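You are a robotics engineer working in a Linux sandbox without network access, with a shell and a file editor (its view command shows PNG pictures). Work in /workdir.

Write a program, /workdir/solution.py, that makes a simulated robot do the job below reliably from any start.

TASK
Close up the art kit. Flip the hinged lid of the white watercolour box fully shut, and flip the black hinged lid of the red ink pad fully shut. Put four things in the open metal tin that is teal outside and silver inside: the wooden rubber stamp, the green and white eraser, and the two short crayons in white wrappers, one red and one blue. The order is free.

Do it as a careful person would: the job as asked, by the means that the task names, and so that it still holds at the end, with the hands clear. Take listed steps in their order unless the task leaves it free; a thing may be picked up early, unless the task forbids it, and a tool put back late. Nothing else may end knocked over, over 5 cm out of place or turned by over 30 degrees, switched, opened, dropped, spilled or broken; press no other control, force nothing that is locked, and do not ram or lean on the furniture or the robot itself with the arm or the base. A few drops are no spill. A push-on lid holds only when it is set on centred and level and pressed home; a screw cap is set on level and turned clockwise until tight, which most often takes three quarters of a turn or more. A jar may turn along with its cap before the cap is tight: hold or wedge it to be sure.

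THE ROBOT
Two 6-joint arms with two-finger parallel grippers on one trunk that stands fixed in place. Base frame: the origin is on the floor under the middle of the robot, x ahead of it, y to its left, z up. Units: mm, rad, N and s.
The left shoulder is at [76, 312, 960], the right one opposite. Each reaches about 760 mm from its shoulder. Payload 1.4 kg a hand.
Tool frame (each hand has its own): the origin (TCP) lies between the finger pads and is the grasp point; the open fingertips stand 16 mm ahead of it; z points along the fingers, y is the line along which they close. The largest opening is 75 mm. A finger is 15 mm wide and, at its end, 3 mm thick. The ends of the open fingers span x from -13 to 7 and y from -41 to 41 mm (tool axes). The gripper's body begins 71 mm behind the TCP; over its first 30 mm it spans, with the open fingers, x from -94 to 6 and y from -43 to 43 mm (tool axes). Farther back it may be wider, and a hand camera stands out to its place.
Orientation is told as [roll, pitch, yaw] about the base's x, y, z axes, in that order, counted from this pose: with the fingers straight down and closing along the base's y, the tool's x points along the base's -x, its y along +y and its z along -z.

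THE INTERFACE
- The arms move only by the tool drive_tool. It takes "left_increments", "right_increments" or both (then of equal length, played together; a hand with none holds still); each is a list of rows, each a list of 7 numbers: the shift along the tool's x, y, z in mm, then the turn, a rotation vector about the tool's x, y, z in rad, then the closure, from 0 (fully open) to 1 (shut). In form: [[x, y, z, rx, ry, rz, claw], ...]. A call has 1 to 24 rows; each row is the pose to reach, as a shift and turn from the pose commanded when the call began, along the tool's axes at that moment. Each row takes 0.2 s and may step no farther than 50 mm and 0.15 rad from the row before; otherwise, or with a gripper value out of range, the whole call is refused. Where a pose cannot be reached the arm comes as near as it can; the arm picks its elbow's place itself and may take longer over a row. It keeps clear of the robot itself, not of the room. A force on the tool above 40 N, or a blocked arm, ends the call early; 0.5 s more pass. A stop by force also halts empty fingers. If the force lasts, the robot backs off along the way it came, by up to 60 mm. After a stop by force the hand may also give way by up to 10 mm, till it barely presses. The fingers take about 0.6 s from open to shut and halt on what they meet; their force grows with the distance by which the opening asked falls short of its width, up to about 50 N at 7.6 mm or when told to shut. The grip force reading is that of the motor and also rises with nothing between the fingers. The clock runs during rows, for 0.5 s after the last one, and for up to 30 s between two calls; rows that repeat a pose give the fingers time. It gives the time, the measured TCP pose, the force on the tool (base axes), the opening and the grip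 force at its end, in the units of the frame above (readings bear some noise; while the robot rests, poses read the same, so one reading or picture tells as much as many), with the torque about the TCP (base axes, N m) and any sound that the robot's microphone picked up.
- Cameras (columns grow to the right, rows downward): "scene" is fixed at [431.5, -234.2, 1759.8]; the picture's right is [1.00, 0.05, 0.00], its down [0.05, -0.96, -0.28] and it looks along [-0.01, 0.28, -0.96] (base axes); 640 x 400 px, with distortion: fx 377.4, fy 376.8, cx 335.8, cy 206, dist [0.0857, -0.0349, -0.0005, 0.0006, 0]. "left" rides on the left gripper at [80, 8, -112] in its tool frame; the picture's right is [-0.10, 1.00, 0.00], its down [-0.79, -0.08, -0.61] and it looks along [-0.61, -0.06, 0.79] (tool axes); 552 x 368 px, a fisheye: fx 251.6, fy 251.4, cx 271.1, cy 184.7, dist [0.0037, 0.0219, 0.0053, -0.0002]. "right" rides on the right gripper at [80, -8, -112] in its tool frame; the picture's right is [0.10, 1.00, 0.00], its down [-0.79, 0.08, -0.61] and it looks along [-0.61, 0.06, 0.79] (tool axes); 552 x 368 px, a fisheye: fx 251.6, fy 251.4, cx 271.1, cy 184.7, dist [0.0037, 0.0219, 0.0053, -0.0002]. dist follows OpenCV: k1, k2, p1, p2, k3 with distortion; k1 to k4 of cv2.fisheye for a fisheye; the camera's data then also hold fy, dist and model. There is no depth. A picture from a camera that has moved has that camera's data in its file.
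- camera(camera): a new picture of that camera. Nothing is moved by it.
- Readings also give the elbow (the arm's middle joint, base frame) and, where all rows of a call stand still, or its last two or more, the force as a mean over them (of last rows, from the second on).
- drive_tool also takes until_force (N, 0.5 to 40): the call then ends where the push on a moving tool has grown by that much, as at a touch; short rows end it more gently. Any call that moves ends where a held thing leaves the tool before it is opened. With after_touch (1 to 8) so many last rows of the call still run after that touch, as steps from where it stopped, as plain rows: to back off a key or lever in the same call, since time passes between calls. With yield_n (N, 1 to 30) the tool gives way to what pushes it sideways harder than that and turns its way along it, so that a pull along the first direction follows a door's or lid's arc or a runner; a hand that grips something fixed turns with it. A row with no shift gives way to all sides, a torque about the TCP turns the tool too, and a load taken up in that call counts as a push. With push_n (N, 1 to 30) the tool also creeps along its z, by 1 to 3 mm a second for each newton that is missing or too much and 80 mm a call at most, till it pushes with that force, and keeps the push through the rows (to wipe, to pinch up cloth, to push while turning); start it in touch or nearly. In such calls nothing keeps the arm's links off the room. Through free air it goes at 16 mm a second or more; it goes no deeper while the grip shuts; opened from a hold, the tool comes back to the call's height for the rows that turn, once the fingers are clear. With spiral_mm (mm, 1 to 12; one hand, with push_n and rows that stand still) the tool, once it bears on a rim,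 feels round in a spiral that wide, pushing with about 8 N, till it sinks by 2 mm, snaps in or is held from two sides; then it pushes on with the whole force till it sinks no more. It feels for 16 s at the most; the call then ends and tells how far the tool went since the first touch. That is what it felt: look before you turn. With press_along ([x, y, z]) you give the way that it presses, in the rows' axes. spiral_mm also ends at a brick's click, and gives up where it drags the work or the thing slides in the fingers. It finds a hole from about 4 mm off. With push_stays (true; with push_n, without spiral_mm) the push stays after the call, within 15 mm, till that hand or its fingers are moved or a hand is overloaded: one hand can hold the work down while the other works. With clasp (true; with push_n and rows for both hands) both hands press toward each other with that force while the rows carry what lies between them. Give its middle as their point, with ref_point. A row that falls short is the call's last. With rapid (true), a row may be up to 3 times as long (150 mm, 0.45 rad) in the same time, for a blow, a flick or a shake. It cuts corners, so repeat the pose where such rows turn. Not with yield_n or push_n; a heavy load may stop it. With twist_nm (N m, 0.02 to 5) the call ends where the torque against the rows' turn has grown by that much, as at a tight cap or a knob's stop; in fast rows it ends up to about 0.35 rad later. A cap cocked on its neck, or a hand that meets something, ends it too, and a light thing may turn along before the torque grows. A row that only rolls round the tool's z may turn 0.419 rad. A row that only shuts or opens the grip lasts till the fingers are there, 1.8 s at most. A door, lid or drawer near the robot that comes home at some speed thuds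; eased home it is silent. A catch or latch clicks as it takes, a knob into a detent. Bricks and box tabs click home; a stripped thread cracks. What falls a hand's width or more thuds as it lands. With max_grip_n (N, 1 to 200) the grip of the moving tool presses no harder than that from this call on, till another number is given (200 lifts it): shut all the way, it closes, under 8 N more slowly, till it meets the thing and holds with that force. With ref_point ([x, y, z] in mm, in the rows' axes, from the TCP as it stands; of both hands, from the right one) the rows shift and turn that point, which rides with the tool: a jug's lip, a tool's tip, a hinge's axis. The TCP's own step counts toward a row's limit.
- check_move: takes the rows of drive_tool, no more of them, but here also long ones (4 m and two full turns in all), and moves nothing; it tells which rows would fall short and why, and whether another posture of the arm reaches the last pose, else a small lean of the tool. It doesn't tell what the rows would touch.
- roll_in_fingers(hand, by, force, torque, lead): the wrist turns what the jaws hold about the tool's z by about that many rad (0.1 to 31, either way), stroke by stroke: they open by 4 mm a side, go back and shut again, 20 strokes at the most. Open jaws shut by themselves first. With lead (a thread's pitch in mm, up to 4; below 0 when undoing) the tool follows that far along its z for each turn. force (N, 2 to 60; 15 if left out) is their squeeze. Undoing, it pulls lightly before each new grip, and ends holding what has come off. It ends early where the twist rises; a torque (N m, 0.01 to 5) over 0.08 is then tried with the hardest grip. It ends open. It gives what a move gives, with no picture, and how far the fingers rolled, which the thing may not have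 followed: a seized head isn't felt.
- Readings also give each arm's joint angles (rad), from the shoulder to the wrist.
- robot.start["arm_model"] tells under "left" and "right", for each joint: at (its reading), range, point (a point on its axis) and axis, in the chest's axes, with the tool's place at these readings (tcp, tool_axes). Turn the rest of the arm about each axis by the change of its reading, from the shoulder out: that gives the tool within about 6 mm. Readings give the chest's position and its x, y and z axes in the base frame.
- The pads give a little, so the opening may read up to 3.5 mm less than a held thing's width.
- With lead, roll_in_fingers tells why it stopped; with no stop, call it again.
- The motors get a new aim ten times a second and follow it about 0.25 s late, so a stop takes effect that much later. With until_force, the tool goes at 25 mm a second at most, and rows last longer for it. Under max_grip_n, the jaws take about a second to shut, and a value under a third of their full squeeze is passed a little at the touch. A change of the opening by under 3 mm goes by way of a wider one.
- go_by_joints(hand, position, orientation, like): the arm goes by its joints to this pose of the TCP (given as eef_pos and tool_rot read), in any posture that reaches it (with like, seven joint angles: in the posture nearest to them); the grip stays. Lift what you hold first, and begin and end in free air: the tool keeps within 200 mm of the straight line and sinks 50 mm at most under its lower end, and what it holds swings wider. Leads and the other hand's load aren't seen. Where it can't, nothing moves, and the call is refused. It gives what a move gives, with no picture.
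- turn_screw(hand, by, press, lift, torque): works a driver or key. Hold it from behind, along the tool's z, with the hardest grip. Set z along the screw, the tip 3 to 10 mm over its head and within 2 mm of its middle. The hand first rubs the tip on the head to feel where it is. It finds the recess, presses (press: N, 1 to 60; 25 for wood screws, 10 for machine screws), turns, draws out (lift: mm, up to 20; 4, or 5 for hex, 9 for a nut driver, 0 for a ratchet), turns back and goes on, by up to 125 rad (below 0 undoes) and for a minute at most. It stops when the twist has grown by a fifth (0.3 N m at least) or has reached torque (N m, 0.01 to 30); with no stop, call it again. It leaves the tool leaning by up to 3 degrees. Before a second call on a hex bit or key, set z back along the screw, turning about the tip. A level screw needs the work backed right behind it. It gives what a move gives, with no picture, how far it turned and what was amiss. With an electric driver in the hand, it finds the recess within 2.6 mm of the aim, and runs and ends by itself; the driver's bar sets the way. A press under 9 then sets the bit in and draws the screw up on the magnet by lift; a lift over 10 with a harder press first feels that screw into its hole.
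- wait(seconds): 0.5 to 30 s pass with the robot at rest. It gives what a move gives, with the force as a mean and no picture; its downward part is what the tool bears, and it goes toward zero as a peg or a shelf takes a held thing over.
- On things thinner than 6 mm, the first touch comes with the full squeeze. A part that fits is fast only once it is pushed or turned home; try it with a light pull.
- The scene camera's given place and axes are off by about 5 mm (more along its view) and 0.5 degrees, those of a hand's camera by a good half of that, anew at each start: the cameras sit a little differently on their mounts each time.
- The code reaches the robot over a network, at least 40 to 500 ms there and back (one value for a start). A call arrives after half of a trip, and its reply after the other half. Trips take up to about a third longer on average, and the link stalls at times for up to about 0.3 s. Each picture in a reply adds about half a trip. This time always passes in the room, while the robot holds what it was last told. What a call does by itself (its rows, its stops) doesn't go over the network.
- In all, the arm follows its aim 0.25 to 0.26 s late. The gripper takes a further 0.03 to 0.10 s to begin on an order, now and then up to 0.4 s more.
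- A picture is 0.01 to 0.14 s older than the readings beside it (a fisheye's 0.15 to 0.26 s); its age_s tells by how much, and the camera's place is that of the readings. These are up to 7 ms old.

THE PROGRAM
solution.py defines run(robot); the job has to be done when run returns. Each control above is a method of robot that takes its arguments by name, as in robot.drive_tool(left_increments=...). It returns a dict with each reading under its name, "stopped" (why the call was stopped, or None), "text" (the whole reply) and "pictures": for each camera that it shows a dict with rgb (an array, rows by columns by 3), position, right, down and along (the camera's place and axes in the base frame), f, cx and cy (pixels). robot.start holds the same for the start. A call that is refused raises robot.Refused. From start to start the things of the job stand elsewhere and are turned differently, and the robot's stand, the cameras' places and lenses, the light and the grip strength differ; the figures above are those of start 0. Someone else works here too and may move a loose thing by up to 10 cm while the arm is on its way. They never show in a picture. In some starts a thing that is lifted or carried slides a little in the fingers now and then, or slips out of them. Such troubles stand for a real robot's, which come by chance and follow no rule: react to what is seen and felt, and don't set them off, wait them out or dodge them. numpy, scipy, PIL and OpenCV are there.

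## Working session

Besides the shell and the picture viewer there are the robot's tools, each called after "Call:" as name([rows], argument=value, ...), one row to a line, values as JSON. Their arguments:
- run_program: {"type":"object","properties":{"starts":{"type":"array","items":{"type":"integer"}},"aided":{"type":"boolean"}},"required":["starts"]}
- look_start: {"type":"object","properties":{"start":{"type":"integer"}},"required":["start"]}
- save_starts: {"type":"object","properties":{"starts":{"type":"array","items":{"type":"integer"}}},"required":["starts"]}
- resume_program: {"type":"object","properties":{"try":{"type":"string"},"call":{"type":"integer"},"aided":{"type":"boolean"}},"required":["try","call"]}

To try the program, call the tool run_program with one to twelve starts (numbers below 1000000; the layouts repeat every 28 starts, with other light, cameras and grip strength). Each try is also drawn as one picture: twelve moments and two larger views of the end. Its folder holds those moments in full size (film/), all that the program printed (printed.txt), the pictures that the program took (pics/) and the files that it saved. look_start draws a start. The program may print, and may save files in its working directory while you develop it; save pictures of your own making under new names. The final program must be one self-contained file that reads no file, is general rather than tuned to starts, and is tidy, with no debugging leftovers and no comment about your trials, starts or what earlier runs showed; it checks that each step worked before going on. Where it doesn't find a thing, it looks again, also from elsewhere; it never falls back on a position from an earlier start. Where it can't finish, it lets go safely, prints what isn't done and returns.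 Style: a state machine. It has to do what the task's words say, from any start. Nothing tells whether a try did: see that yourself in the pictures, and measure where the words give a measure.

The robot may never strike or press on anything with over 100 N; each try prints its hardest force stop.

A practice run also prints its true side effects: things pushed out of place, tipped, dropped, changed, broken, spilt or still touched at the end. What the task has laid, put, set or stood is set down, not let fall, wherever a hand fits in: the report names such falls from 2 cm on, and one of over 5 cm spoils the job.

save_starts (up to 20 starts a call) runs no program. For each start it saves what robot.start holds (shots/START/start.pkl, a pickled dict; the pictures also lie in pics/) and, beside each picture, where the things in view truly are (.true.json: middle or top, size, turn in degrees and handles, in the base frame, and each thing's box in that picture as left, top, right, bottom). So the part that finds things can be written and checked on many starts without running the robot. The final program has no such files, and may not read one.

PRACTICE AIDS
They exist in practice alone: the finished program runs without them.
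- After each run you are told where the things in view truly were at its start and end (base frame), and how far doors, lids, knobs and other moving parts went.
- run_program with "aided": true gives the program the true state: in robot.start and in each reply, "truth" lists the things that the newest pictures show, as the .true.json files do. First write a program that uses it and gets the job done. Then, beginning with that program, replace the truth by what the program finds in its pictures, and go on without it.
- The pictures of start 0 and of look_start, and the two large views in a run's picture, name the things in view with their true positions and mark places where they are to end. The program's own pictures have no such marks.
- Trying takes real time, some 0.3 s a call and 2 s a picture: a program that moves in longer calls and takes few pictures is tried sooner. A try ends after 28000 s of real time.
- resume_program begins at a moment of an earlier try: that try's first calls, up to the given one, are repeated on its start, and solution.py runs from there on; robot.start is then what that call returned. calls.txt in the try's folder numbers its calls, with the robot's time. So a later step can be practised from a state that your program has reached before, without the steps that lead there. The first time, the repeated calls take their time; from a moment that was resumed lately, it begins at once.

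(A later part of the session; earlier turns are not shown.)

Call:
run_program(starts=[50,51,52,53,55,56,57,58,59,61,63,64], aided=true)

```text
start 50: the program ran to its end; ended at 279 s after 136 calls; force stops 0; side effects: none; picture: runs/018_start50/film.png
truly, at the start (base frame, mm): paint box lid middle [579.0, 320.0, 792.0], turned to 95.0 degrees (shut 0.0, open 180.0); ink pad lid middle [580.0, -208.0, 793.0], turned to 100.1 degrees (shut 0.0, open 180.0); rubber stamp middle [443.0, 212.0, 784.0], turned -30.0 degrees; tin top [482.0, 31.0, 754.0], turned 86.0 degrees; eraser middle [537.0, -137.0, 756.0], turned -95.0 degrees; crayon middle [435.0, 297.0, 754.0], turned 179.0 degrees; crayon middle [438.0, -272.0, 754.0], turned 84.0 degrees; pencil tin middle [482.0, 31.0, 778.0], turned 86.0 degrees; ink pad middle [580.0, -256.0, 756.0], turned 0.0 degrees; box of watercolours middle [536.0, 320.0, 756.0], turned -90.0 degrees; tangerine pencil middle [676.0, -246.0, 754.0], turned -88.0 degrees; mulberry pencil middle [666.0, 78.0, 754.0], turned -91.0 degrees
truly, at the end (base frame, mm): paint box lid middle [536.0, 320.0, 764.0], turned to -0.0 degrees (shut 0.0, open 180.0); ink pad lid middle [581.0, -259.0, 764.0], turned to -0.0 degrees (shut 0.0, open 180.0); rubber stamp middle [441.0, 94.0, 788.0], turned -49.0 degrees; tin top [482.0, 31.0, 754.0], turned 86.0 degrees; eraser middle [512.0, -28.0, 760.0], turned 42.0 degrees; crayon middle [431.0, 24.0, 758.0], turned 131.0 degrees; crayon middle [514.0, 29.0, 758.0], turned 41.0 degrees
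truly, parts that move: paint box lid turns from 0 (shut) to 180 (open) degrees: 95 at the start, -0 to 95 on the way, -0 at the end; ink pad lid turns from 0 (shut) to 180 (open) degrees: 100.1 at the start, -0 to 100.1 on the way, -0 at the end; swatch book cover turns from 0 (shut) to 185 (open) degrees: -0 at the start, -0 to -0 on the way, -0 at the end

start 51: the program ran to its end; ended at 264 s after 129 calls; force stops 0; side effects: none; picture: runs/018_start51/film.png
truly, at the start (base frame, mm): paint box lid middle [579.0, 320.0, 792.0], turned to 95.0 degrees (shut 0.0, open 180.0); ink pad lid middle [580.0, -208.0, 793.0], turned to 100.1 degrees (shut 0.0, open 180.0); rubber stamp middle [468.0, 281.0, 784.0], turned 75.0 degrees; tin top [508.0, 44.0, 754.0], turned -14.0 degrees; eraser middle [479.0, -273.0, 756.0], turned 146.0 degrees; crayon middle [422.0, 432.0, 754.0], turned -178.0 degrees; crayon middle [499.0, -115.0, 754.0], turned 5.0 degrees; pencil tin middle [508.0, 44.0, 778.0], turned -14.0 degrees; ink pad middle [580.0, -256.0, 756.0], turned 0.0 degrees; box of watercolours middle [536.0, 320.0, 756.0], turned -90.0 degrees; tangerine pencil middle [676.0, -246.0, 754.0], turned -88.0 degrees
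truly, at the end (base frame, mm): paint box lid middle [537.0, 320.0, 764.0], turned to -0.0 degrees (shut 0.0, open 180.0); ink pad lid middle [582.0, -259.0, 764.0], turned to -0.0 degrees (shut 0.0, open 180.0); rubber stamp middle [449.0, 104.0, 788.0], turned 53.0 degrees; tin top [508.0, 44.0, 754.0], turned -14.0 degrees; eraser middle [516.0, 12.0, 760.0], turned -149.0 degrees; crayon middle [441.0, 34.0, 758.0], turned 120.0 degrees; crayon middle [556.0, -15.0, 758.0], turned 32.0 degrees; box of watercolours middle [537.0, 320.0, 756.0], turned -90.0 degrees
truly, parts that move: paint box lid turns from 0 (shut) to 180 (open) degrees: 95 at the start, -0 to 95 on the way, -0 at the end; ink pad lid turns from 0 (shut) to 180 (open) degrees: 100.1 at the start, -0 to 100.1 on the way, -0 at the end; swatch book cover turns from 0 (shut) to 185 (open) degrees: -0 at the start, -0 to -0 on the way, -0 at the end

start 52: the program ran to its end; ended at 260 s after 134 calls; force stops 0; side effects: none; picture: runs/018_start52/film.png
truly, at the start (base frame, mm): paint box lid middle [579.0, 270.0, 792.0], turned to 95.0 degrees (shut 0.0, open 180.0); ink pad lid middle [580.0, -258.0, 793.0], turned to 100.1 degrees (shut 0.0, open 180.0); rubber stamp middle [403.0, 339.0, 784.0], turned 5.0 degrees; tin top [498.0, -48.0, 754.0], turned -1.0 degrees; eraser middle [588.0, -222.0, 756.0], turned 127.0 degrees; crayon middle [425.0, 415.0, 754.0], turned -164.0 degrees; crayon middle [381.0, -249.0, 754.0], turned -83.0 degrees; pencil tin middle [498.0, -48.0, 778.0], turned -1.0 degrees; box of watercolours middle [536.0, 270.0, 756.0], turned -90.0 degrees; ink pad middle [580.0, -306.0, 756.0], turned 0.0 degrees; mulberry pencil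 middle [666.0, 28.0, 754.0], turned -91.0 degrees; fuchsia pencil middle [686.0, 44.0, 754.0], turned -89.0 degrees
truly, at the end (base frame, mm): paint box lid middle [536.0, 270.0, 764.0], turned to -0.0 degrees (shut 0.0, open 180.0); ink pad lid middle [582.0, -308.0, 764.0], turned to -0.0 degrees (shut 0.0, open 180.0); rubber stamp middle [435.0, -3.0, 788.0], turned -69.0 degrees; tin top [498.0, -48.0, 754.0], turned -1.0 degrees; eraser middle [501.0, -60.0, 760.0], turned -157.0 degrees; crayon middle [432.0, -76.0, 758.0], turned 134.0 degrees; crayon middle [541.0, -94.0, 758.0], turned 22.0 degrees
truly, parts that move: paint box lid turns from 0 (shut) to 180 (open) degrees: 95 at the start, -0 to 95 on the way, -0 at the end; ink pad lid turns from 0 (shut) to 180 (open) degrees: 100.1 at the start, -0 to 100.1 on the way, -0 at the end; swatch book cover turns from 0 (shut) to 185 (open) degrees: -0 at the start, -0 to -0 on the way, -0 at the end

start 53: the program ran to its end; ended at 269 s after 133 calls; force stops 0; side effects: none; picture: runs/018_start53/film.png
truly, at the start (base frame, mm): paint box lid middle [579.0, 270.0, 792.0], turned to 95.0 degrees (shut 0.0, open 180.0); ink pad lid middle [580.0, -258.0, 793.0], turned to 100.1 degrees (shut 0.0, open 180.0); rubber stamp middle [410.0, 214.0, 784.0], turned 131.0 degrees; tin top [514.0, 21.0, 754.0], turned 77.0 degrees; eraser middle [469.0, -294.0, 756.0], turned 21.0 degrees; crayon middle [424.0, 446.0, 754.0], turned 21.0 degrees; crayon middle [394.0, -249.0, 754.0], turned 112.0 degrees; pencil tin middle [514.0, 21.0, 778.0], turned 77.0 degrees; ink pad middle [580.0, -306.0, 756.0], turned 0.0 degrees; box of watercolours middle [536.0, 270.0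, 756.0], turned -90.0 degrees; mulberry pencil middle [666.0, 28.0, 754.0], turned -91.0 degrees; fuchsia pencil middle [686.0, 44.0, 754.0], turned -89.0 degrees
truly, at the end (base frame, mm): paint box lid middle [539.0, 270.0, 764.0], turned to -0.0 degrees (shut 0.0, open 180.0); ink pad lid middle [582.0, -309.0, 764.0], turned to -0.0 degrees (shut 0.0, open 180.0); rubber stamp middle [486.0, 89.0, 788.0], turned 122.0 degrees; tin top [514.0, 21.0, 754.0], turned 77.0 degrees; eraser middle [531.0, -47.0, 760.0], turned 32.0 degrees; crayon middle [467.0, 15.0, 758.0], turned -58.0 degrees; crayon middle [543.0, 17.0, 758.0], turned -148.0 degrees
truly, parts that move: paint box lid turns from 0 (shut) to 180 (open) degrees: 95 at the start, -0 to 95 on the way, -0 at the end; ink pad lid turns from 0 (shut) to 180 (open) degrees: 100.1 at the start, -0 to 100.1 on the way, -0 at the end; swatch book cover turns from 0 (shut) to 185 (open) degrees: -0 at the start, -0 to -0 on the way, -0 at the end

start 55: the program ran to its end; ended at 292 s after 148 calls; force stops 0; side effects: none; picture: runs/018_start55/film.png
truly, at the start (base frame, mm): paint box lid middle [579.0, 270.0, 792.0], turned to 95.0 degrees (shut 0.0, open 180.0); ink pad lid middle [580.0, -258.0, 793.0], turned to 100.1 degrees (shut 0.0, open 180.0); rubber stamp middle [424.0, 151.0, 784.0], turned -112.0 degrees; tin top [502.0, -17.0, 754.0], turned -179.0 degrees; eraser middle [477.0, -164.0, 756.0], turned 32.0 degrees; crayon middle [419.0, 450.0, 754.0], turned 145.0 degrees; crayon middle [403.0, -329.0, 754.0], turned 138.0 degrees; pencil tin middle [502.0, -17.0, 778.0], turned -179.0 degrees; ink pad middle [580.0, -306.0, 756.0], turned 0.0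 degrees; box of watercolours middle [536.0, 270.0, 756.0], turned -90.0 degrees; mulberry pencil middle [666.0, 28.0, 754.0], turned -91.0 degrees; fuchsia pencil middle [687.0, 44.0, 754.0], turned -89.0 degrees
truly, at the end (base frame, mm): paint box lid middle [536.0, 270.0, 764.0], turned to -0.0 degrees (shut 0.0, open 180.0); ink pad lid middle [581.0, -308.0, 764.0], turned to -0.0 degrees (shut 0.0, open 180.0); rubber stamp middle [445.0, 26.0, 788.0], turned -133.0 degrees; tin top [502.0, -17.0, 754.0], turned -179.0 degrees; eraser middle [487.0, -15.0, 760.0], turned 69.0 degrees; crayon middle [441.0, -45.0, 758.0], turned 137.0 degrees; crayon middle [512.0, -61.0, 758.0], turned -134.0 degrees
truly, parts that move: paint box lid turns from 0 (shut) to 180 (open) degrees: 95 at the start, -0 to 95 on the way, -0 at the end; ink pad lid turns from 0 (shut) to 180 (open) degrees: 100.1 at the start, -0 to 100.1 on the way, -0 at the end; swatch book cover turns from 0 (shut) to 185 (open) degrees: -0 at the start, -0 to -0 on the way, -0 at the end

start 56: the program ran to its end; ended at 311 s after 138 calls; force stops 0; side effects: none; picture: runs/018_start56/film.png
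truly, at the start (base frame, mm): paint box lid middle [579.0, 320.0, 792.0], turned to 95.0 degrees (shut 0.0, open 180.0); ink pad lid middle [580.0, -208.0, 793.0], turned to 100.1 degrees (shut 0.0, open 180.0); rubber stamp middle [401.0, 211.0, 784.0], turned -70.0 degrees; tin top [471.0, 34.0, 754.0], turned 85.0 degrees; eraser middle [587.0, -163.0, 756.0], turned 82.0 degrees; crayon middle [464.0, 340.0, 754.0], turned -74.0 degrees; crayon middle [417.0, -234.0, 754.0], turned 51.0 degrees; pencil tin middle [471.0, 34.0, 778.0], turned 85.0 degrees; box of watercolours middle [536.0, 320.0, 756.0], turned -90.0 degrees; ink pad middle [580.0, -256.0, 756.0], turned 0.0 degrees
truly, at the end (base frame, mm): paint box lid middle [536.0, 320.0, 764.0], turned to -0.0 degrees (shut 0.0, open 180.0); ink pad lid middle [584.0, -258.0, 764.0], turned to -0.0 degrees (shut 0.0, open 180.0); rubber stamp middle [432.0, 98.0, 788.0], turned -94.0 degrees; tin top [471.0, 34.0, 754.0], turned 85.0 degrees; eraser middle [503.0, -15.0, 760.0], turned 40.0 degrees; crayon middle [420.0, 27.0, 758.0], turned 130.0 degrees; crayon middle [503.0, 43.0, 758.0], turned 41.0 degrees; box of watercolours middle [536.0, 320.0, 756.0], turned -90.0 degrees
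truly, parts that move: paint box lid turns from 0 (shut) to 180 (open) degrees: 95 at the start, -0 to 95 on the way, -0 at the end; ink pad lid turns from 0 (shut) to 180 (open) degrees: 100.1 at the start, -0 to 100.1 on the way, -0 at the end; swatch book cover turns from 0 (shut) to 185 (open) degrees: -0 at the start, -0 to -0 on the way, -0 at the end

start 57: the program ran to its end; ended at 272 s after 128 calls; force stops 0; side effects: none; picture: runs/018_start57/film.png
truly, at the start (base frame, mm): paint box lid middle [579.0, 220.0, 792.0], turned to 95.0 degrees (shut 0.0, open 180.0); ink pad lid middle [580.0, -308.0, 793.0], turned to 100.1 degrees (shut 0.0, open 180.0); rubber stamp middle [392.0, 260.0, 784.0], turned -31.0 degrees; tin top [469.0, -30.0, 754.0], turned 105.0 degrees; eraser middle [487.0, -252.0, 756.0], turned 95.0 degrees; crayon middle [498.0, 401.0, 754.0], turned -68.0 degrees; crayon middle [397.0, -371.0, 754.0], turned -110.0 degrees; pencil tin middle [469.0, -30.0, 778.0], turned 105.0 degrees; ink pad middle [580.0, -356.0, 756.0], turned 0.0 degrees; tangerine pencil middle [676.0, -346.0, 754.0], turned -88.0 degrees; mulberry pencil middle [666.0, -22.0, 754.0], turned -91.0 degrees; box of watercolours middle [536.0, 220.0, 756.0], turned -90.0 degrees; magenta pencil middle [702.0, -338.0, 754.0], turned -91.0 degrees; fuchsia pencil middle [686.0, -6.0, 754.0], turned -89.0 degrees; rose pink pencil middle [728.0, -330.0, 754.0], turned -87.0 degrees; carmine pencil middle [707.0, -20.0, 754.0], turned -92.0 degrees
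truly, at the end (base frame, mm): paint box lid middle [538.0, 220.0, 764.0], turned to -0.0 degrees (shut 0.0, open 180.0); ink pad lid middle [581.0, -361.0, 764.0], turned to -0.0 degrees (shut 0.0, open 180.0); rubber stamp middle [409.0, 15.0, 788.0], turned -76.0 degrees; tin top [469.0, -30.0, 754.0], turned 105.0 degrees; eraser middle [440.0, -99.0, 760.0], turned -164.0 degrees; crayon middle [479.0, 32.0, 758.0], turned -30.0 degrees; crayon middle [451.0, -46.0, 758.0], turned 173.0 degrees
truly, parts that move: paint box lid turns from 0 (shut) to 180 (open) degrees: 95 at the start, -0 to 95 on the way, -0 at the end; ink pad lid turns from 0 (shut) to 180 (open) degrees: 100.1 at the start, -0 to 100.1 on the way, -0 at the end; binder clip's jaw turns from 0 (shut) to 40 (open) degrees: -0 at the start, -0 to -0 on the way, -0 at the end; swatch book cover turns from 0 (shut) to 185 (open) degrees: -0 at the start, -0 to -0 on the way, -0 at the end

start 58: the program ran to its end; ended at 280 s after 138 calls; force stops 0; side effects: none; picture: runs/018_start58/film.png
truly, at the start (base frame, mm): paint box lid middle [579.0, 270.0, 792.0], turned to 95.0 degrees (shut 0.0, open 180.0); ink pad lid middle [580.0, -258.0, 793.0], turned to 100.1 degrees (shut 0.0, open 180.0); rubber stamp middle [456.0, 227.0, 784.0], turned 43.0 degrees; tin top [462.0, 50.0, 754.0], turned -96.0 degrees; eraser middle [508.0, -216.0, 756.0], turned -38.0 degrees; crayon middle [430.0, 363.0, 754.0], turned 137.0 degrees; crayon middle [383.0, -142.0, 754.0], turned -75.0 degrees; pencil tin middle [462.0, 50.0, 778.0], turned -96.0 degrees; ink pad middle [580.0, -306.0, 756.0], turned 0.0 degrees; box of watercolours middle [536.0, 270.0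, 756.0], turned -90.0 degrees; mulberry pencil middle [666.0, 28.0, 754.0], turned -91.0 degrees
truly, at the end (base frame, mm): paint box lid middle [536.0, 270.0, 764.0], turned to -0.0 degrees (shut 0.0, open 180.0); ink pad lid middle [581.0, -309.0, 764.0], turned to -0.0 degrees (shut 0.0, open 180.0); rubber stamp middle [420.0, 109.0, 788.0], turned -4.0 degrees; tin top [461.0, 47.0, 754.0], turned -96.0 degrees; eraser middle [488.0, -12.0, 760.0], turned 39.0 degrees; crayon middle [406.0, 22.0, 758.0], turned 129.0 degrees; crayon middle [500.0, 48.0, 758.0], turned 152.0 degrees
truly, parts that move: paint box lid turns from 0 (shut) to 180 (open) degrees: 95 at the start, -0 to 95 on the way, -0 at the end; ink pad lid turns from 0 (shut) to 180 (open) degrees: 100.1 at the start, -0 to 100.1 on the way, -0 at the end; swatch book cover turns from 0 (shut) to 185 (open) degrees: -0 at the start, -0 to -0 on the way, -0 at the end

start 59: the program ran to its end; ended at 279 s after 130 calls; force stops 0; side effects: none; picture: runs/018_start59/film.png
truly, at the start (base frame, mm): paint box lid middle [579.0, 270.0, 792.0], turned to 95.0 degrees (shut 0.0, open 180.0); ink pad lid middle [580.0, -258.0, 793.0], turned to 100.1 degrees (shut 0.0, open 180.0); rubber stamp middle [415.0, 174.0, 784.0], turned -33.0 degrees; tin top [502.0, -20.0, 754.0], turned 6.0 degrees; eraser middle [545.0, -238.0, 756.0], turned 17.0 degrees; crayon middle [438.0, 406.0, 754.0], turned -143.0 degrees; crayon middle [464.0, -274.0, 754.0], turned 125.0 degrees; pencil tin middle [502.0, -20.0, 778.0], turned 6.0 degrees; ink pad middle [580.0, -306.0, 756.0], turned 0.0 degrees; box of watercolours middle [536.0, 270.0, 756.0], turned -90.0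 degrees
truly, at the end (base frame, mm): paint box lid middle [536.0, 270.0, 764.0], turned to -0.0 degrees (shut 0.0, open 180.0); ink pad lid middle [582.0, -309.0, 764.0], turned to -0.0 degrees (shut 0.0, open 180.0); rubber stamp middle [437.0, 19.0, 788.0], turned -63.0 degrees; tin top [502.0, -20.0, 754.0], turned 6.0 degrees; eraser middle [500.0, -31.0, 760.0], turned 74.0 degrees; crayon middle [439.0, -55.0, 758.0], turned 141.0 degrees; crayon middle [531.0, -62.0, 758.0], turned -129.0 degrees
truly, parts that move: paint box lid turns from 0 (shut) to 180 (open) degrees: 95 at the start, -0 to 95 on the way, -0 at the end; ink pad lid turns from 0 (shut) to 180 (open) degrees: 100.1 at the start, -0 to 100.1 on the way, -0 at the end; swatch book cover turns from 0 (shut) to 185 (open) degrees: -0 at the start, -0 to -0 on the way, -0 at the end

start 61: the program ran to its end; ended at 336 s after 167 calls; force stops 0; side effects: none; picture: runs/018_start61/film.png
truly, at the start (base frame, mm): paint box lid middle [629.0, 270.0, 792.0], turned to 95.0 degrees (shut 0.0, open 180.0); ink pad lid middle [630.0, -258.0, 793.0], turned to 100.1 degrees (shut 0.0, open 180.0); rubber stamp middle [476.0, 193.0, 784.0], turned -29.0 degrees; tin top [587.0, 16.0, 754.0], turned -96.0 degrees; eraser middle [627.0, -199.0, 756.0], turned 124.0 degrees; crayon middle [495.0, 463.0, 754.0], turned -92.0 degrees; crayon middle [452.0, -258.0, 754.0], turned 47.0 degrees; ink pad middle [630.0, -306.0, 756.0], turned 0.0 degrees; pencil tin middle [587.0, 16.0, 778.0], turned -96.0 degrees; box of watercolours middle [586.0, 270.0, 756.0], turned -90.0 degrees; tangerine pencil middle [726.0, -296.0, 754.0], turned -88.0 degrees
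truly, at the end (base frame, mm): paint box lid middle [588.0, 270.0, 764.0], turned to -0.0 degrees (shut 0.0, open 180.0); ink pad lid middle [634.0, -311.0, 764.0], turned to -0.0 degrees (shut 0.0, open 180.0); rubber stamp middle [548.0, 78.0, 788.0], turned -51.0 degrees; tin top [587.0, 16.0, 754.0], turned -96.0 degrees; eraser middle [532.0, -40.0, 760.0], turned 152.0 degrees; crayon middle [551.0, 8.0, 758.0], turned 129.0 degrees; crayon middle [613.0, -35.0, 758.0], turned 40.0 degrees
truly, parts that move: paint box lid turns from 0 (shut) to 180 (open) degrees: 95 at the start, -0 to 95 on the way, -0 at the end; ink pad lid turns from 0 (shut) to 180 (open) degrees: 100.1 at the start, -0 to 100.1 on the way, -0 at the end; binder clip's jaw turns from 0 (shut) to 40 (open) degrees: -0 at the start, -0 to -0 on the way, -0 at the end; swatch book cover turns from 0 (shut) to 185 (open) degrees: -0 at the start, -0 to -0 on the way, -0 at the end

start 63: the program ran to its end; ended at 288 s after 129 calls; force stops 0; side effects: none; picture: runs/018_start63/film.png
truly, at the start (base frame, mm): paint box lid middle [579.0, 220.0, 792.0], turned to 95.0 degrees (shut 0.0, open 180.0); ink pad lid middle [580.0, -308.0, 793.0], turned to 100.1 degrees (shut 0.0, open 180.0); rubber stamp middle [468.0, 115.0, 784.0], turned 69.0 degrees; tin top [485.0, -120.0, 754.0], turned -6.0 degrees; eraser middle [411.0, -258.0, 756.0], turned -4.0 degrees; crayon middle [472.0, 244.0, 754.0], turned 100.0 degrees; crayon middle [408.0, -393.0, 754.0], turned -80.0 degrees; pencil tin middle [485.0, -120.0, 778.0], turned -6.0 degrees; box of watercolours middle [536.0, 220.0, 756.0], turned -90.0 degrees; ink pad middle [580.0, -356.0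, 756.0], turned 0.0 degrees
truly, at the end (base frame, mm): paint box lid middle [538.0, 220.0, 764.0], turned to -0.0 degrees (shut 0.0, open 180.0); ink pad lid middle [581.0, -359.0, 764.0], turned to -0.0 degrees (shut 0.0, open 180.0); rubber stamp middle [430.0, -71.0, 788.0], turned 38.0 degrees; tin top [485.0, -119.0, 754.0], turned -6.0 degrees; eraser middle [488.0, -104.0, 760.0], turned 16.0 degrees; crayon middle [429.0, -146.0, 758.0], turned 174.0 degrees; crayon middle [510.0, -167.0, 758.0], turned 17.0 degrees
truly, parts that move: paint box lid turns from 0 (shut) to 180 (open) degrees: 95 at the start, -0 to 95 on the way, -0 at the end; ink pad lid turns from 0 (shut) to 180 (open) degrees: 100.1 at the start, -0 to 100.1 on the way, -0 at the end; swatch book cover turns from 0 (shut) to 185 (open) degrees: -0 at the start, -0 to -0 on the way, -0 at the end

start 64: the program ran to its end; ended at 253 s after 131 calls; force stops 0; side effects: none; picture: runs/018_start64/film.png
truly, at the start (base frame, mm): paint box lid middle [629.0, 270.0, 792.0], turned to 95.0 degrees (shut 0.0, open 180.0); ink pad lid middle [630.0, -258.0, 793.0], turned to 100.1 degrees (shut 0.0, open 180.0); rubber stamp middle [440.0, 199.0, 784.0], turned -131.0 degrees; tin top [562.0, 18.0, 754.0], turned -11.0 degrees; eraser middle [566.0, -152.0, 756.0], turned 11.0 degrees; crayon middle [500.0, 369.0, 754.0], turned 40.0 degrees; crayon middle [485.0, -217.0, 754.0], turned -28.0 degrees; pencil tin middle [562.0, 18.0, 778.0], turned -11.0 degrees; ink pad middle [630.0, -306.0, 756.0], turned 0.0 degrees; box of watercolours middle [586.0, 270.0, 756.0], turned -90.0 degrees
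truly, at the end (base frame, mm): paint box lid middle [587.0, 270.0, 764.0], turned to -0.0 degrees (shut 0.0, open 180.0); ink pad lid middle [632.0, -311.0, 764.0], turned to -0.0 degrees (shut 0.0, open 180.0); rubber stamp middle [499.0, 77.0, 788.0], turned -124.0 degrees; tin top [562.0, 18.0, 754.0], turned -11.0 degrees; eraser middle [563.0, 6.0, 760.0], turned 22.0 degrees; crayon middle [497.0, 0.0, 758.0], turned -57.0 degrees; crayon middle [603.0, -21.0, 758.0], turned 57.0 degrees
truly, parts that move: paint box lid turns from 0 (shut) to 180 (open) degrees: 95 at the start, -0 to 95 on the way, -0 at the end; ink pad lid turns from 0 (shut) to 180 (open) degrees: 100.1 at the start, -0 to 100.1 on the way, -0 at the end; swatch book cover turns from 0 (shut) to 185 (open) degrees: -0 at the start, -0 to -0 on the way, -0 at the end
```

```bash
cd /workdir && python3 dev/sm.py 018 | cut -c1-330
```

```text
== 018_start50

stamp@3: <mv13 sv1> sta .99(10,-4) sta 1(10,-4) g[-10 0 0.7] w22.0 T-3.7 sta 1(10,-3)
paint @26: pai .99(7,-5) {thud} T-3.1
blue c@41: blu 1(13,-5) blu 1(14,-5) g[-10 0 -0.8] T-1.3 w6.8 T-0.4 blu 1(12,-6)
ink pa@66: ink .99(10,-2) fl.84 {thud} T-5.4
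eraser@81: era .97(9,-3) era .96(9,-3) g[-10 0 -95.3] T-5.8 w21.4 T-7.8 era 1(9,-2)
red cr@109: red 1(10,-2) red 1(10,-2) g[-20 0 84.4] T-5.4 w6.8 T-4.5 red .99(9,-3) END t=279 cpu=59 {Both lids are shut and all four things are in the tin.} {}
== 018_start51

stamp@3: sta 1(-2,2) sta 1(-2,2) g[-10 0 14.9] w21.1 T-3.5 sta .98(-2,4)
paint @27: pai .99(-2,1) {thud} T4.4
blue c@41: blu 1(4,2) blu 1(5,2) g[-10 0 1.9] T5.8 w6.9 T4.1 blu .99(-1,2)
ink pa@65: ink .99(-6,4) fl.86 {thud} T-2.6
eraser@79: era 1(-5,6) era 1(-6,6) g[-20 0 -34.2] T-1.8 w21.4 T-1.7 era 1(-4,3)
red cr@105: red 1(-3,5) red 1(-3,5) g[-20 0 4.6] T0.1 w6.8 T0.3 red 1(-4,4) END t=264 cpu=60 {Both lids are shut and all four things are in the tin.} {}
== 018_start52

stamp@3: sta .99(7,1) sta 1(7,1) g[-10 0 34.9] w22.1 T-4.2 sta .99(2,5)
paint @26: pai .99(2,1) {thud} T-2.8
blue c@40: blu 1(10,1) blu 1(11,1) g[-10 0 15.3] T0.7 w6.7 <mv13 sv0> T-2.8 blu .99(3,5)
ink pa@67: ink .99(-3,7) fl.85 {thud} T-8.4
eraser@83: era 1(-2,6) era 1(-3,6) g[-20 0 -53.7] T-6.5 w21.3 T-3.8 era 1(0,5)
red cr@108: red .98(2,9) red .99(1,9) g[-10 -8 -85.1] T-7.9 w6.7 T-10.6 red 1(0,5) END t=260 cpu=55 {Both lids are shut and all four things are in the tin.} {}
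== 018_start53

stamp@3: sta 1(5,-6) sta .99(5,-6) g[-10 0 -18.2] w22.0 T-0.8 sta .99(3,-7)
paint @26: pai .99(2,-5) {thud} T1.9
blue c@40: blu 1(4,-6) blu 1(4,-6) g[-10 0 21.] T1.4 w6.5 T0.9 blu 1(5,-5)
ink pa@65: ink .99(6,-7) fl.85 {thud} T0.8
eraser@79: era 1(5,-6) era 1(5,-6) g[-10 0 20.6] T1.2 w21.3 T2.1 era 1(5,-5)
red cr@102: red .99(7,-10) red 1(-22,-22) red .99(7,-10) red 1(7,-10) red 1(7,-10) g[-20 0 -68.6] T1.9 w6.8 T2.7 red .98(9,-4) END t=269 cpu=60 {Both lids are shut and all four things are in the tin.} {}
== 018_start55

stamp@3: sta .99(5,0) sta .99(5,1) g[-10 0 -22.2] w21.8 T-3.2 sta .99(6,0)
paint @26: pai .99(4,0) {thud} T0.6
blue c@40: blu 1(9,-1) blu 1(9,-2) g[-10 0 -34.9] T1.4 w6.8 T1.9 blu 1(7,-4)
ink pa@66: ink .99(8,-4) fl.86 {thud} T-0.1
eraser@80: era 1(5,-3) era 1(5,-3) g[-30 0 32.1] T-1.4 w21.2 {v21 RIM NOT SEEN} {eraser: the tin seems to have moved} RECOVER@92 T2.3
eraser@101: era 1(5,-2) era 1(5,-2) g[-30 0 32.7] T-0.7 w21.2 T0.5 era 1(5,-1)
red cr@125: red 1(9,-5) red 1(9,-5) g[-10 0 -41.5] T-0.1 w6.6 T2.3 red 1(8,0) END t=292 cpu=58 {Both lids are shut and all four things are in the tin.} {}
== 018_start56

stamp@3: <mv14 sv4> sta .99(5,9) sta .99(4,9) g[-10 0 -12.2] w22.0 T-3.2 sta 1(5,10)
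paint @27: pai .99(3,7) {thud} T-0.7
blue c@41: blu 1(5,10) blu 1(5,10) g[-10 0 106.3] T-0.5 w7.0 T-1.4 blu 1(8,8)
ink pa@67: <mv14 sv2> ink .98(2,13) fl.84 {thud} T-8.1
eraser@83: era 1(3,10) era 1(2,10) g[-20 0 81.6] T-6.7 w21.3 <mv7 sv6> T-4.6 <mv7 sv6> era 1(4,12)
red cr@110: red 1(6,14) red 1(6,14) g[-20 -0 50.5] T-6.7 w7.0 T-7.8 red .99(5,11) END t=311 cpu=47 {Both lids are shut and all four things are in the tin.} {}
== 018_start57

stamp@3: sta .99(-15,-3) sta .99(-14,-4) g[-10 0 -1.4] w22.0 T-2.8 sta .99(-14,-2)
paint @26: pai .99(-18,-2) {thud} T0.0
blue c@40: blu 1(-16,-4) blu 1(-16,-4) g[-10 0 -67.8] T-2.9 w6.7 T-1.2 blu .97(-15,-2)
ink pa@66: ink 1(-14,-2) fl.86 {thud} T-0.1
eraser@79: era 1(-14,-2) era 1(-14,-2) g[-10 -0 -84.7] T0.4 w21.4 T1.0 era 1(-14,-3)
red cr@103: red 1(-12,0) red 1(-12,1) g[-10 0 69.9] T-0.4 w6.9 T0.3 red .99(-12,-3) END t=271 cpu=63 {Both lids are shut and all four things are in the tin.} {}
== 018_start58

stamp@3: sta .99(-4,-2) sta .99(-3,-2) g[-10 0 12.5] w21.6 T-3.6 sta 1(-2,-2)
paint @27: pai .99(-6,-2) {thud} T1.3
blue c@41: blu 1(-3,-6) blu 1(-2,-6) g[-10 0 -42.7] T2.8 w7.0 T2.4 blu 1(0,-5)
ink pa@64: ink 1(4,-3) fl.86 {thud} T-5.0
eraser@79: era 1(2,-2) era 1(2,-2) g[-10 0 -37.] T-5.1 w21.3 T-2.9 era 1(-1,-3)
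red cr@105: red .97(2,-4) red .98(2,-4) g[-10 -8 -74.4] T-5.3 w6.8 T-6.2 red 1(-1,-2) END t=280 cpu=54 {Both lids are shut and all four things are in the tin.} {}
== 018_start59

stamp@3: sta .99(-5,-2) sta 1(-5,-2) g[-10 0 -2.] w22.0 T-1.6 sta 1(-5,-1)
paint @26: pai .99(-8,-2) {thud} T-1.9
blue c@40: blu 1(-2,-1) blu 1(-2,-1) g[-10 0 37.1] T0.8 w6.6 T-2.8 blu 1(-4,0)
ink pa@66: ink 1(-7,0) fl.86 {thud} T-3.9 era .98(-7,-1)
eraser@80: era 1(-8,0) era 1(-9,0) g[-30 8 20.7] T-0.7 w22.0 T-4.5 era 1(-4,0)
red cr@105: red 1(-4,-2) red 1(-4,-2) g[-10 0 -55.2] T-3.4 w6.6 T-3.2 red .83(-4,2) END t=278 cpu=60 {Both lids are shut and all four things are in the tin.} {}
== 018_start61

stamp@3: sta .99(-2,-4) sta .99(-3,-4) g[-20 0 1.2] w21.1 T-1.6 sta .99(-4,-3)
paint @25: pai .99(-5,-4) {thud} T7.1
blue c@39: blu .95(-3,4) blu .99(-3,2) g[-20 0 88.4] T6.4 w6.9 T9.4 blu 1(2,-8)
ink pa@64: ink 1(2,-8) fl.82 {thud} T-0.3
eraser@79: era 1(0,-6) era 1(0,-5) g[-20 8 -55.6] T-1.4 w0.0 {eraser: the fingers shut to 0 mm} RECOVER@87 era .95(0,-7)
eraser@90: era 1(-1,-6) era 1(-1,-5) g[-20 -0 -56.] T-2.6 w21.4 <mv14 sv2> {v24 RIM NOT SEEN} {eraser: the tin seems to have moved} RECOVER@104 T-10.2 era .95(0,-8)
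eraser@117: <mv18 sv0> era 1(-1,-6) era 1(-1,-5) g[-20 8 -58.6] T-0.6 w21.8 T-3.3 era 1(-1,-5)
red cr@142: red .96(-1,-6) red .99(0,-6) g[-30 0 46.8] T-0.9 w6.9 T-2.4 red .99(-2,-4) red .87(60,30) END t=335 cpu=61 {Both lids are shut and all four things are in the tin.} {}
== 018_start63

stamp@3: sta .99(-4,12) sta .99(-4,12) g[-10 0 -21.] w21.6 T-2.8 sta .98(-4,10)
paint @27: pai .99(-5,14) {thud} T2.9
blue c@41: blu .93(-2,8) blu .95(-2,6) g[-30 0 -79.2] T1.3 w6.8 T2.6 blu .96(-1,8)
ink pa@67: ink .99(-2,7) fl.85 {thud} T-0.6
eraser@81: era 1(-4,8) era 1(-4,9) g[-10 8 -4.] T-0.0 w22.0 T-2.7 era 1(-2,9)
red cr@105: red 1(-3,6) red 1(-3,6) g[-10 0 -80.2] T0.1 w6.8 T-0.8 red 1(-3,9) END t=288 cpu=55 {Both lids are shut and all four things are in the tin.} {}
== 018_start64

stamp@3: sta .99(2,1) sta .99(2,1) g[-10 0 -9.2] w21.6 T-5.3 sta .99(3,2)
paint @26: pai .99(-1,0) {thud} T0.4
blue c@39: blu 1(2,0) blu 1(2,0) g[-10 -0 40.1] T0.0 w6.5 T-0.1 blu 1(4,2)
ink pa@64: ink .99(4,2) fl.84 {thud} T-1.7
eraser@79: era 1(2,3) era 1(1,2) g[-20 0 10.4] T-1.1 w21.3 T4.7 era 1(2,3)
red cr@105: red 1(6,2) red 1(6,2) g[-30 0 -28.2] T-2.4 w6.8 <mv14 sv5> T-10.2 red 1(3,3) END t=253 cpu=41 {Both lids are shut and all four things are in the tin.} {}
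```

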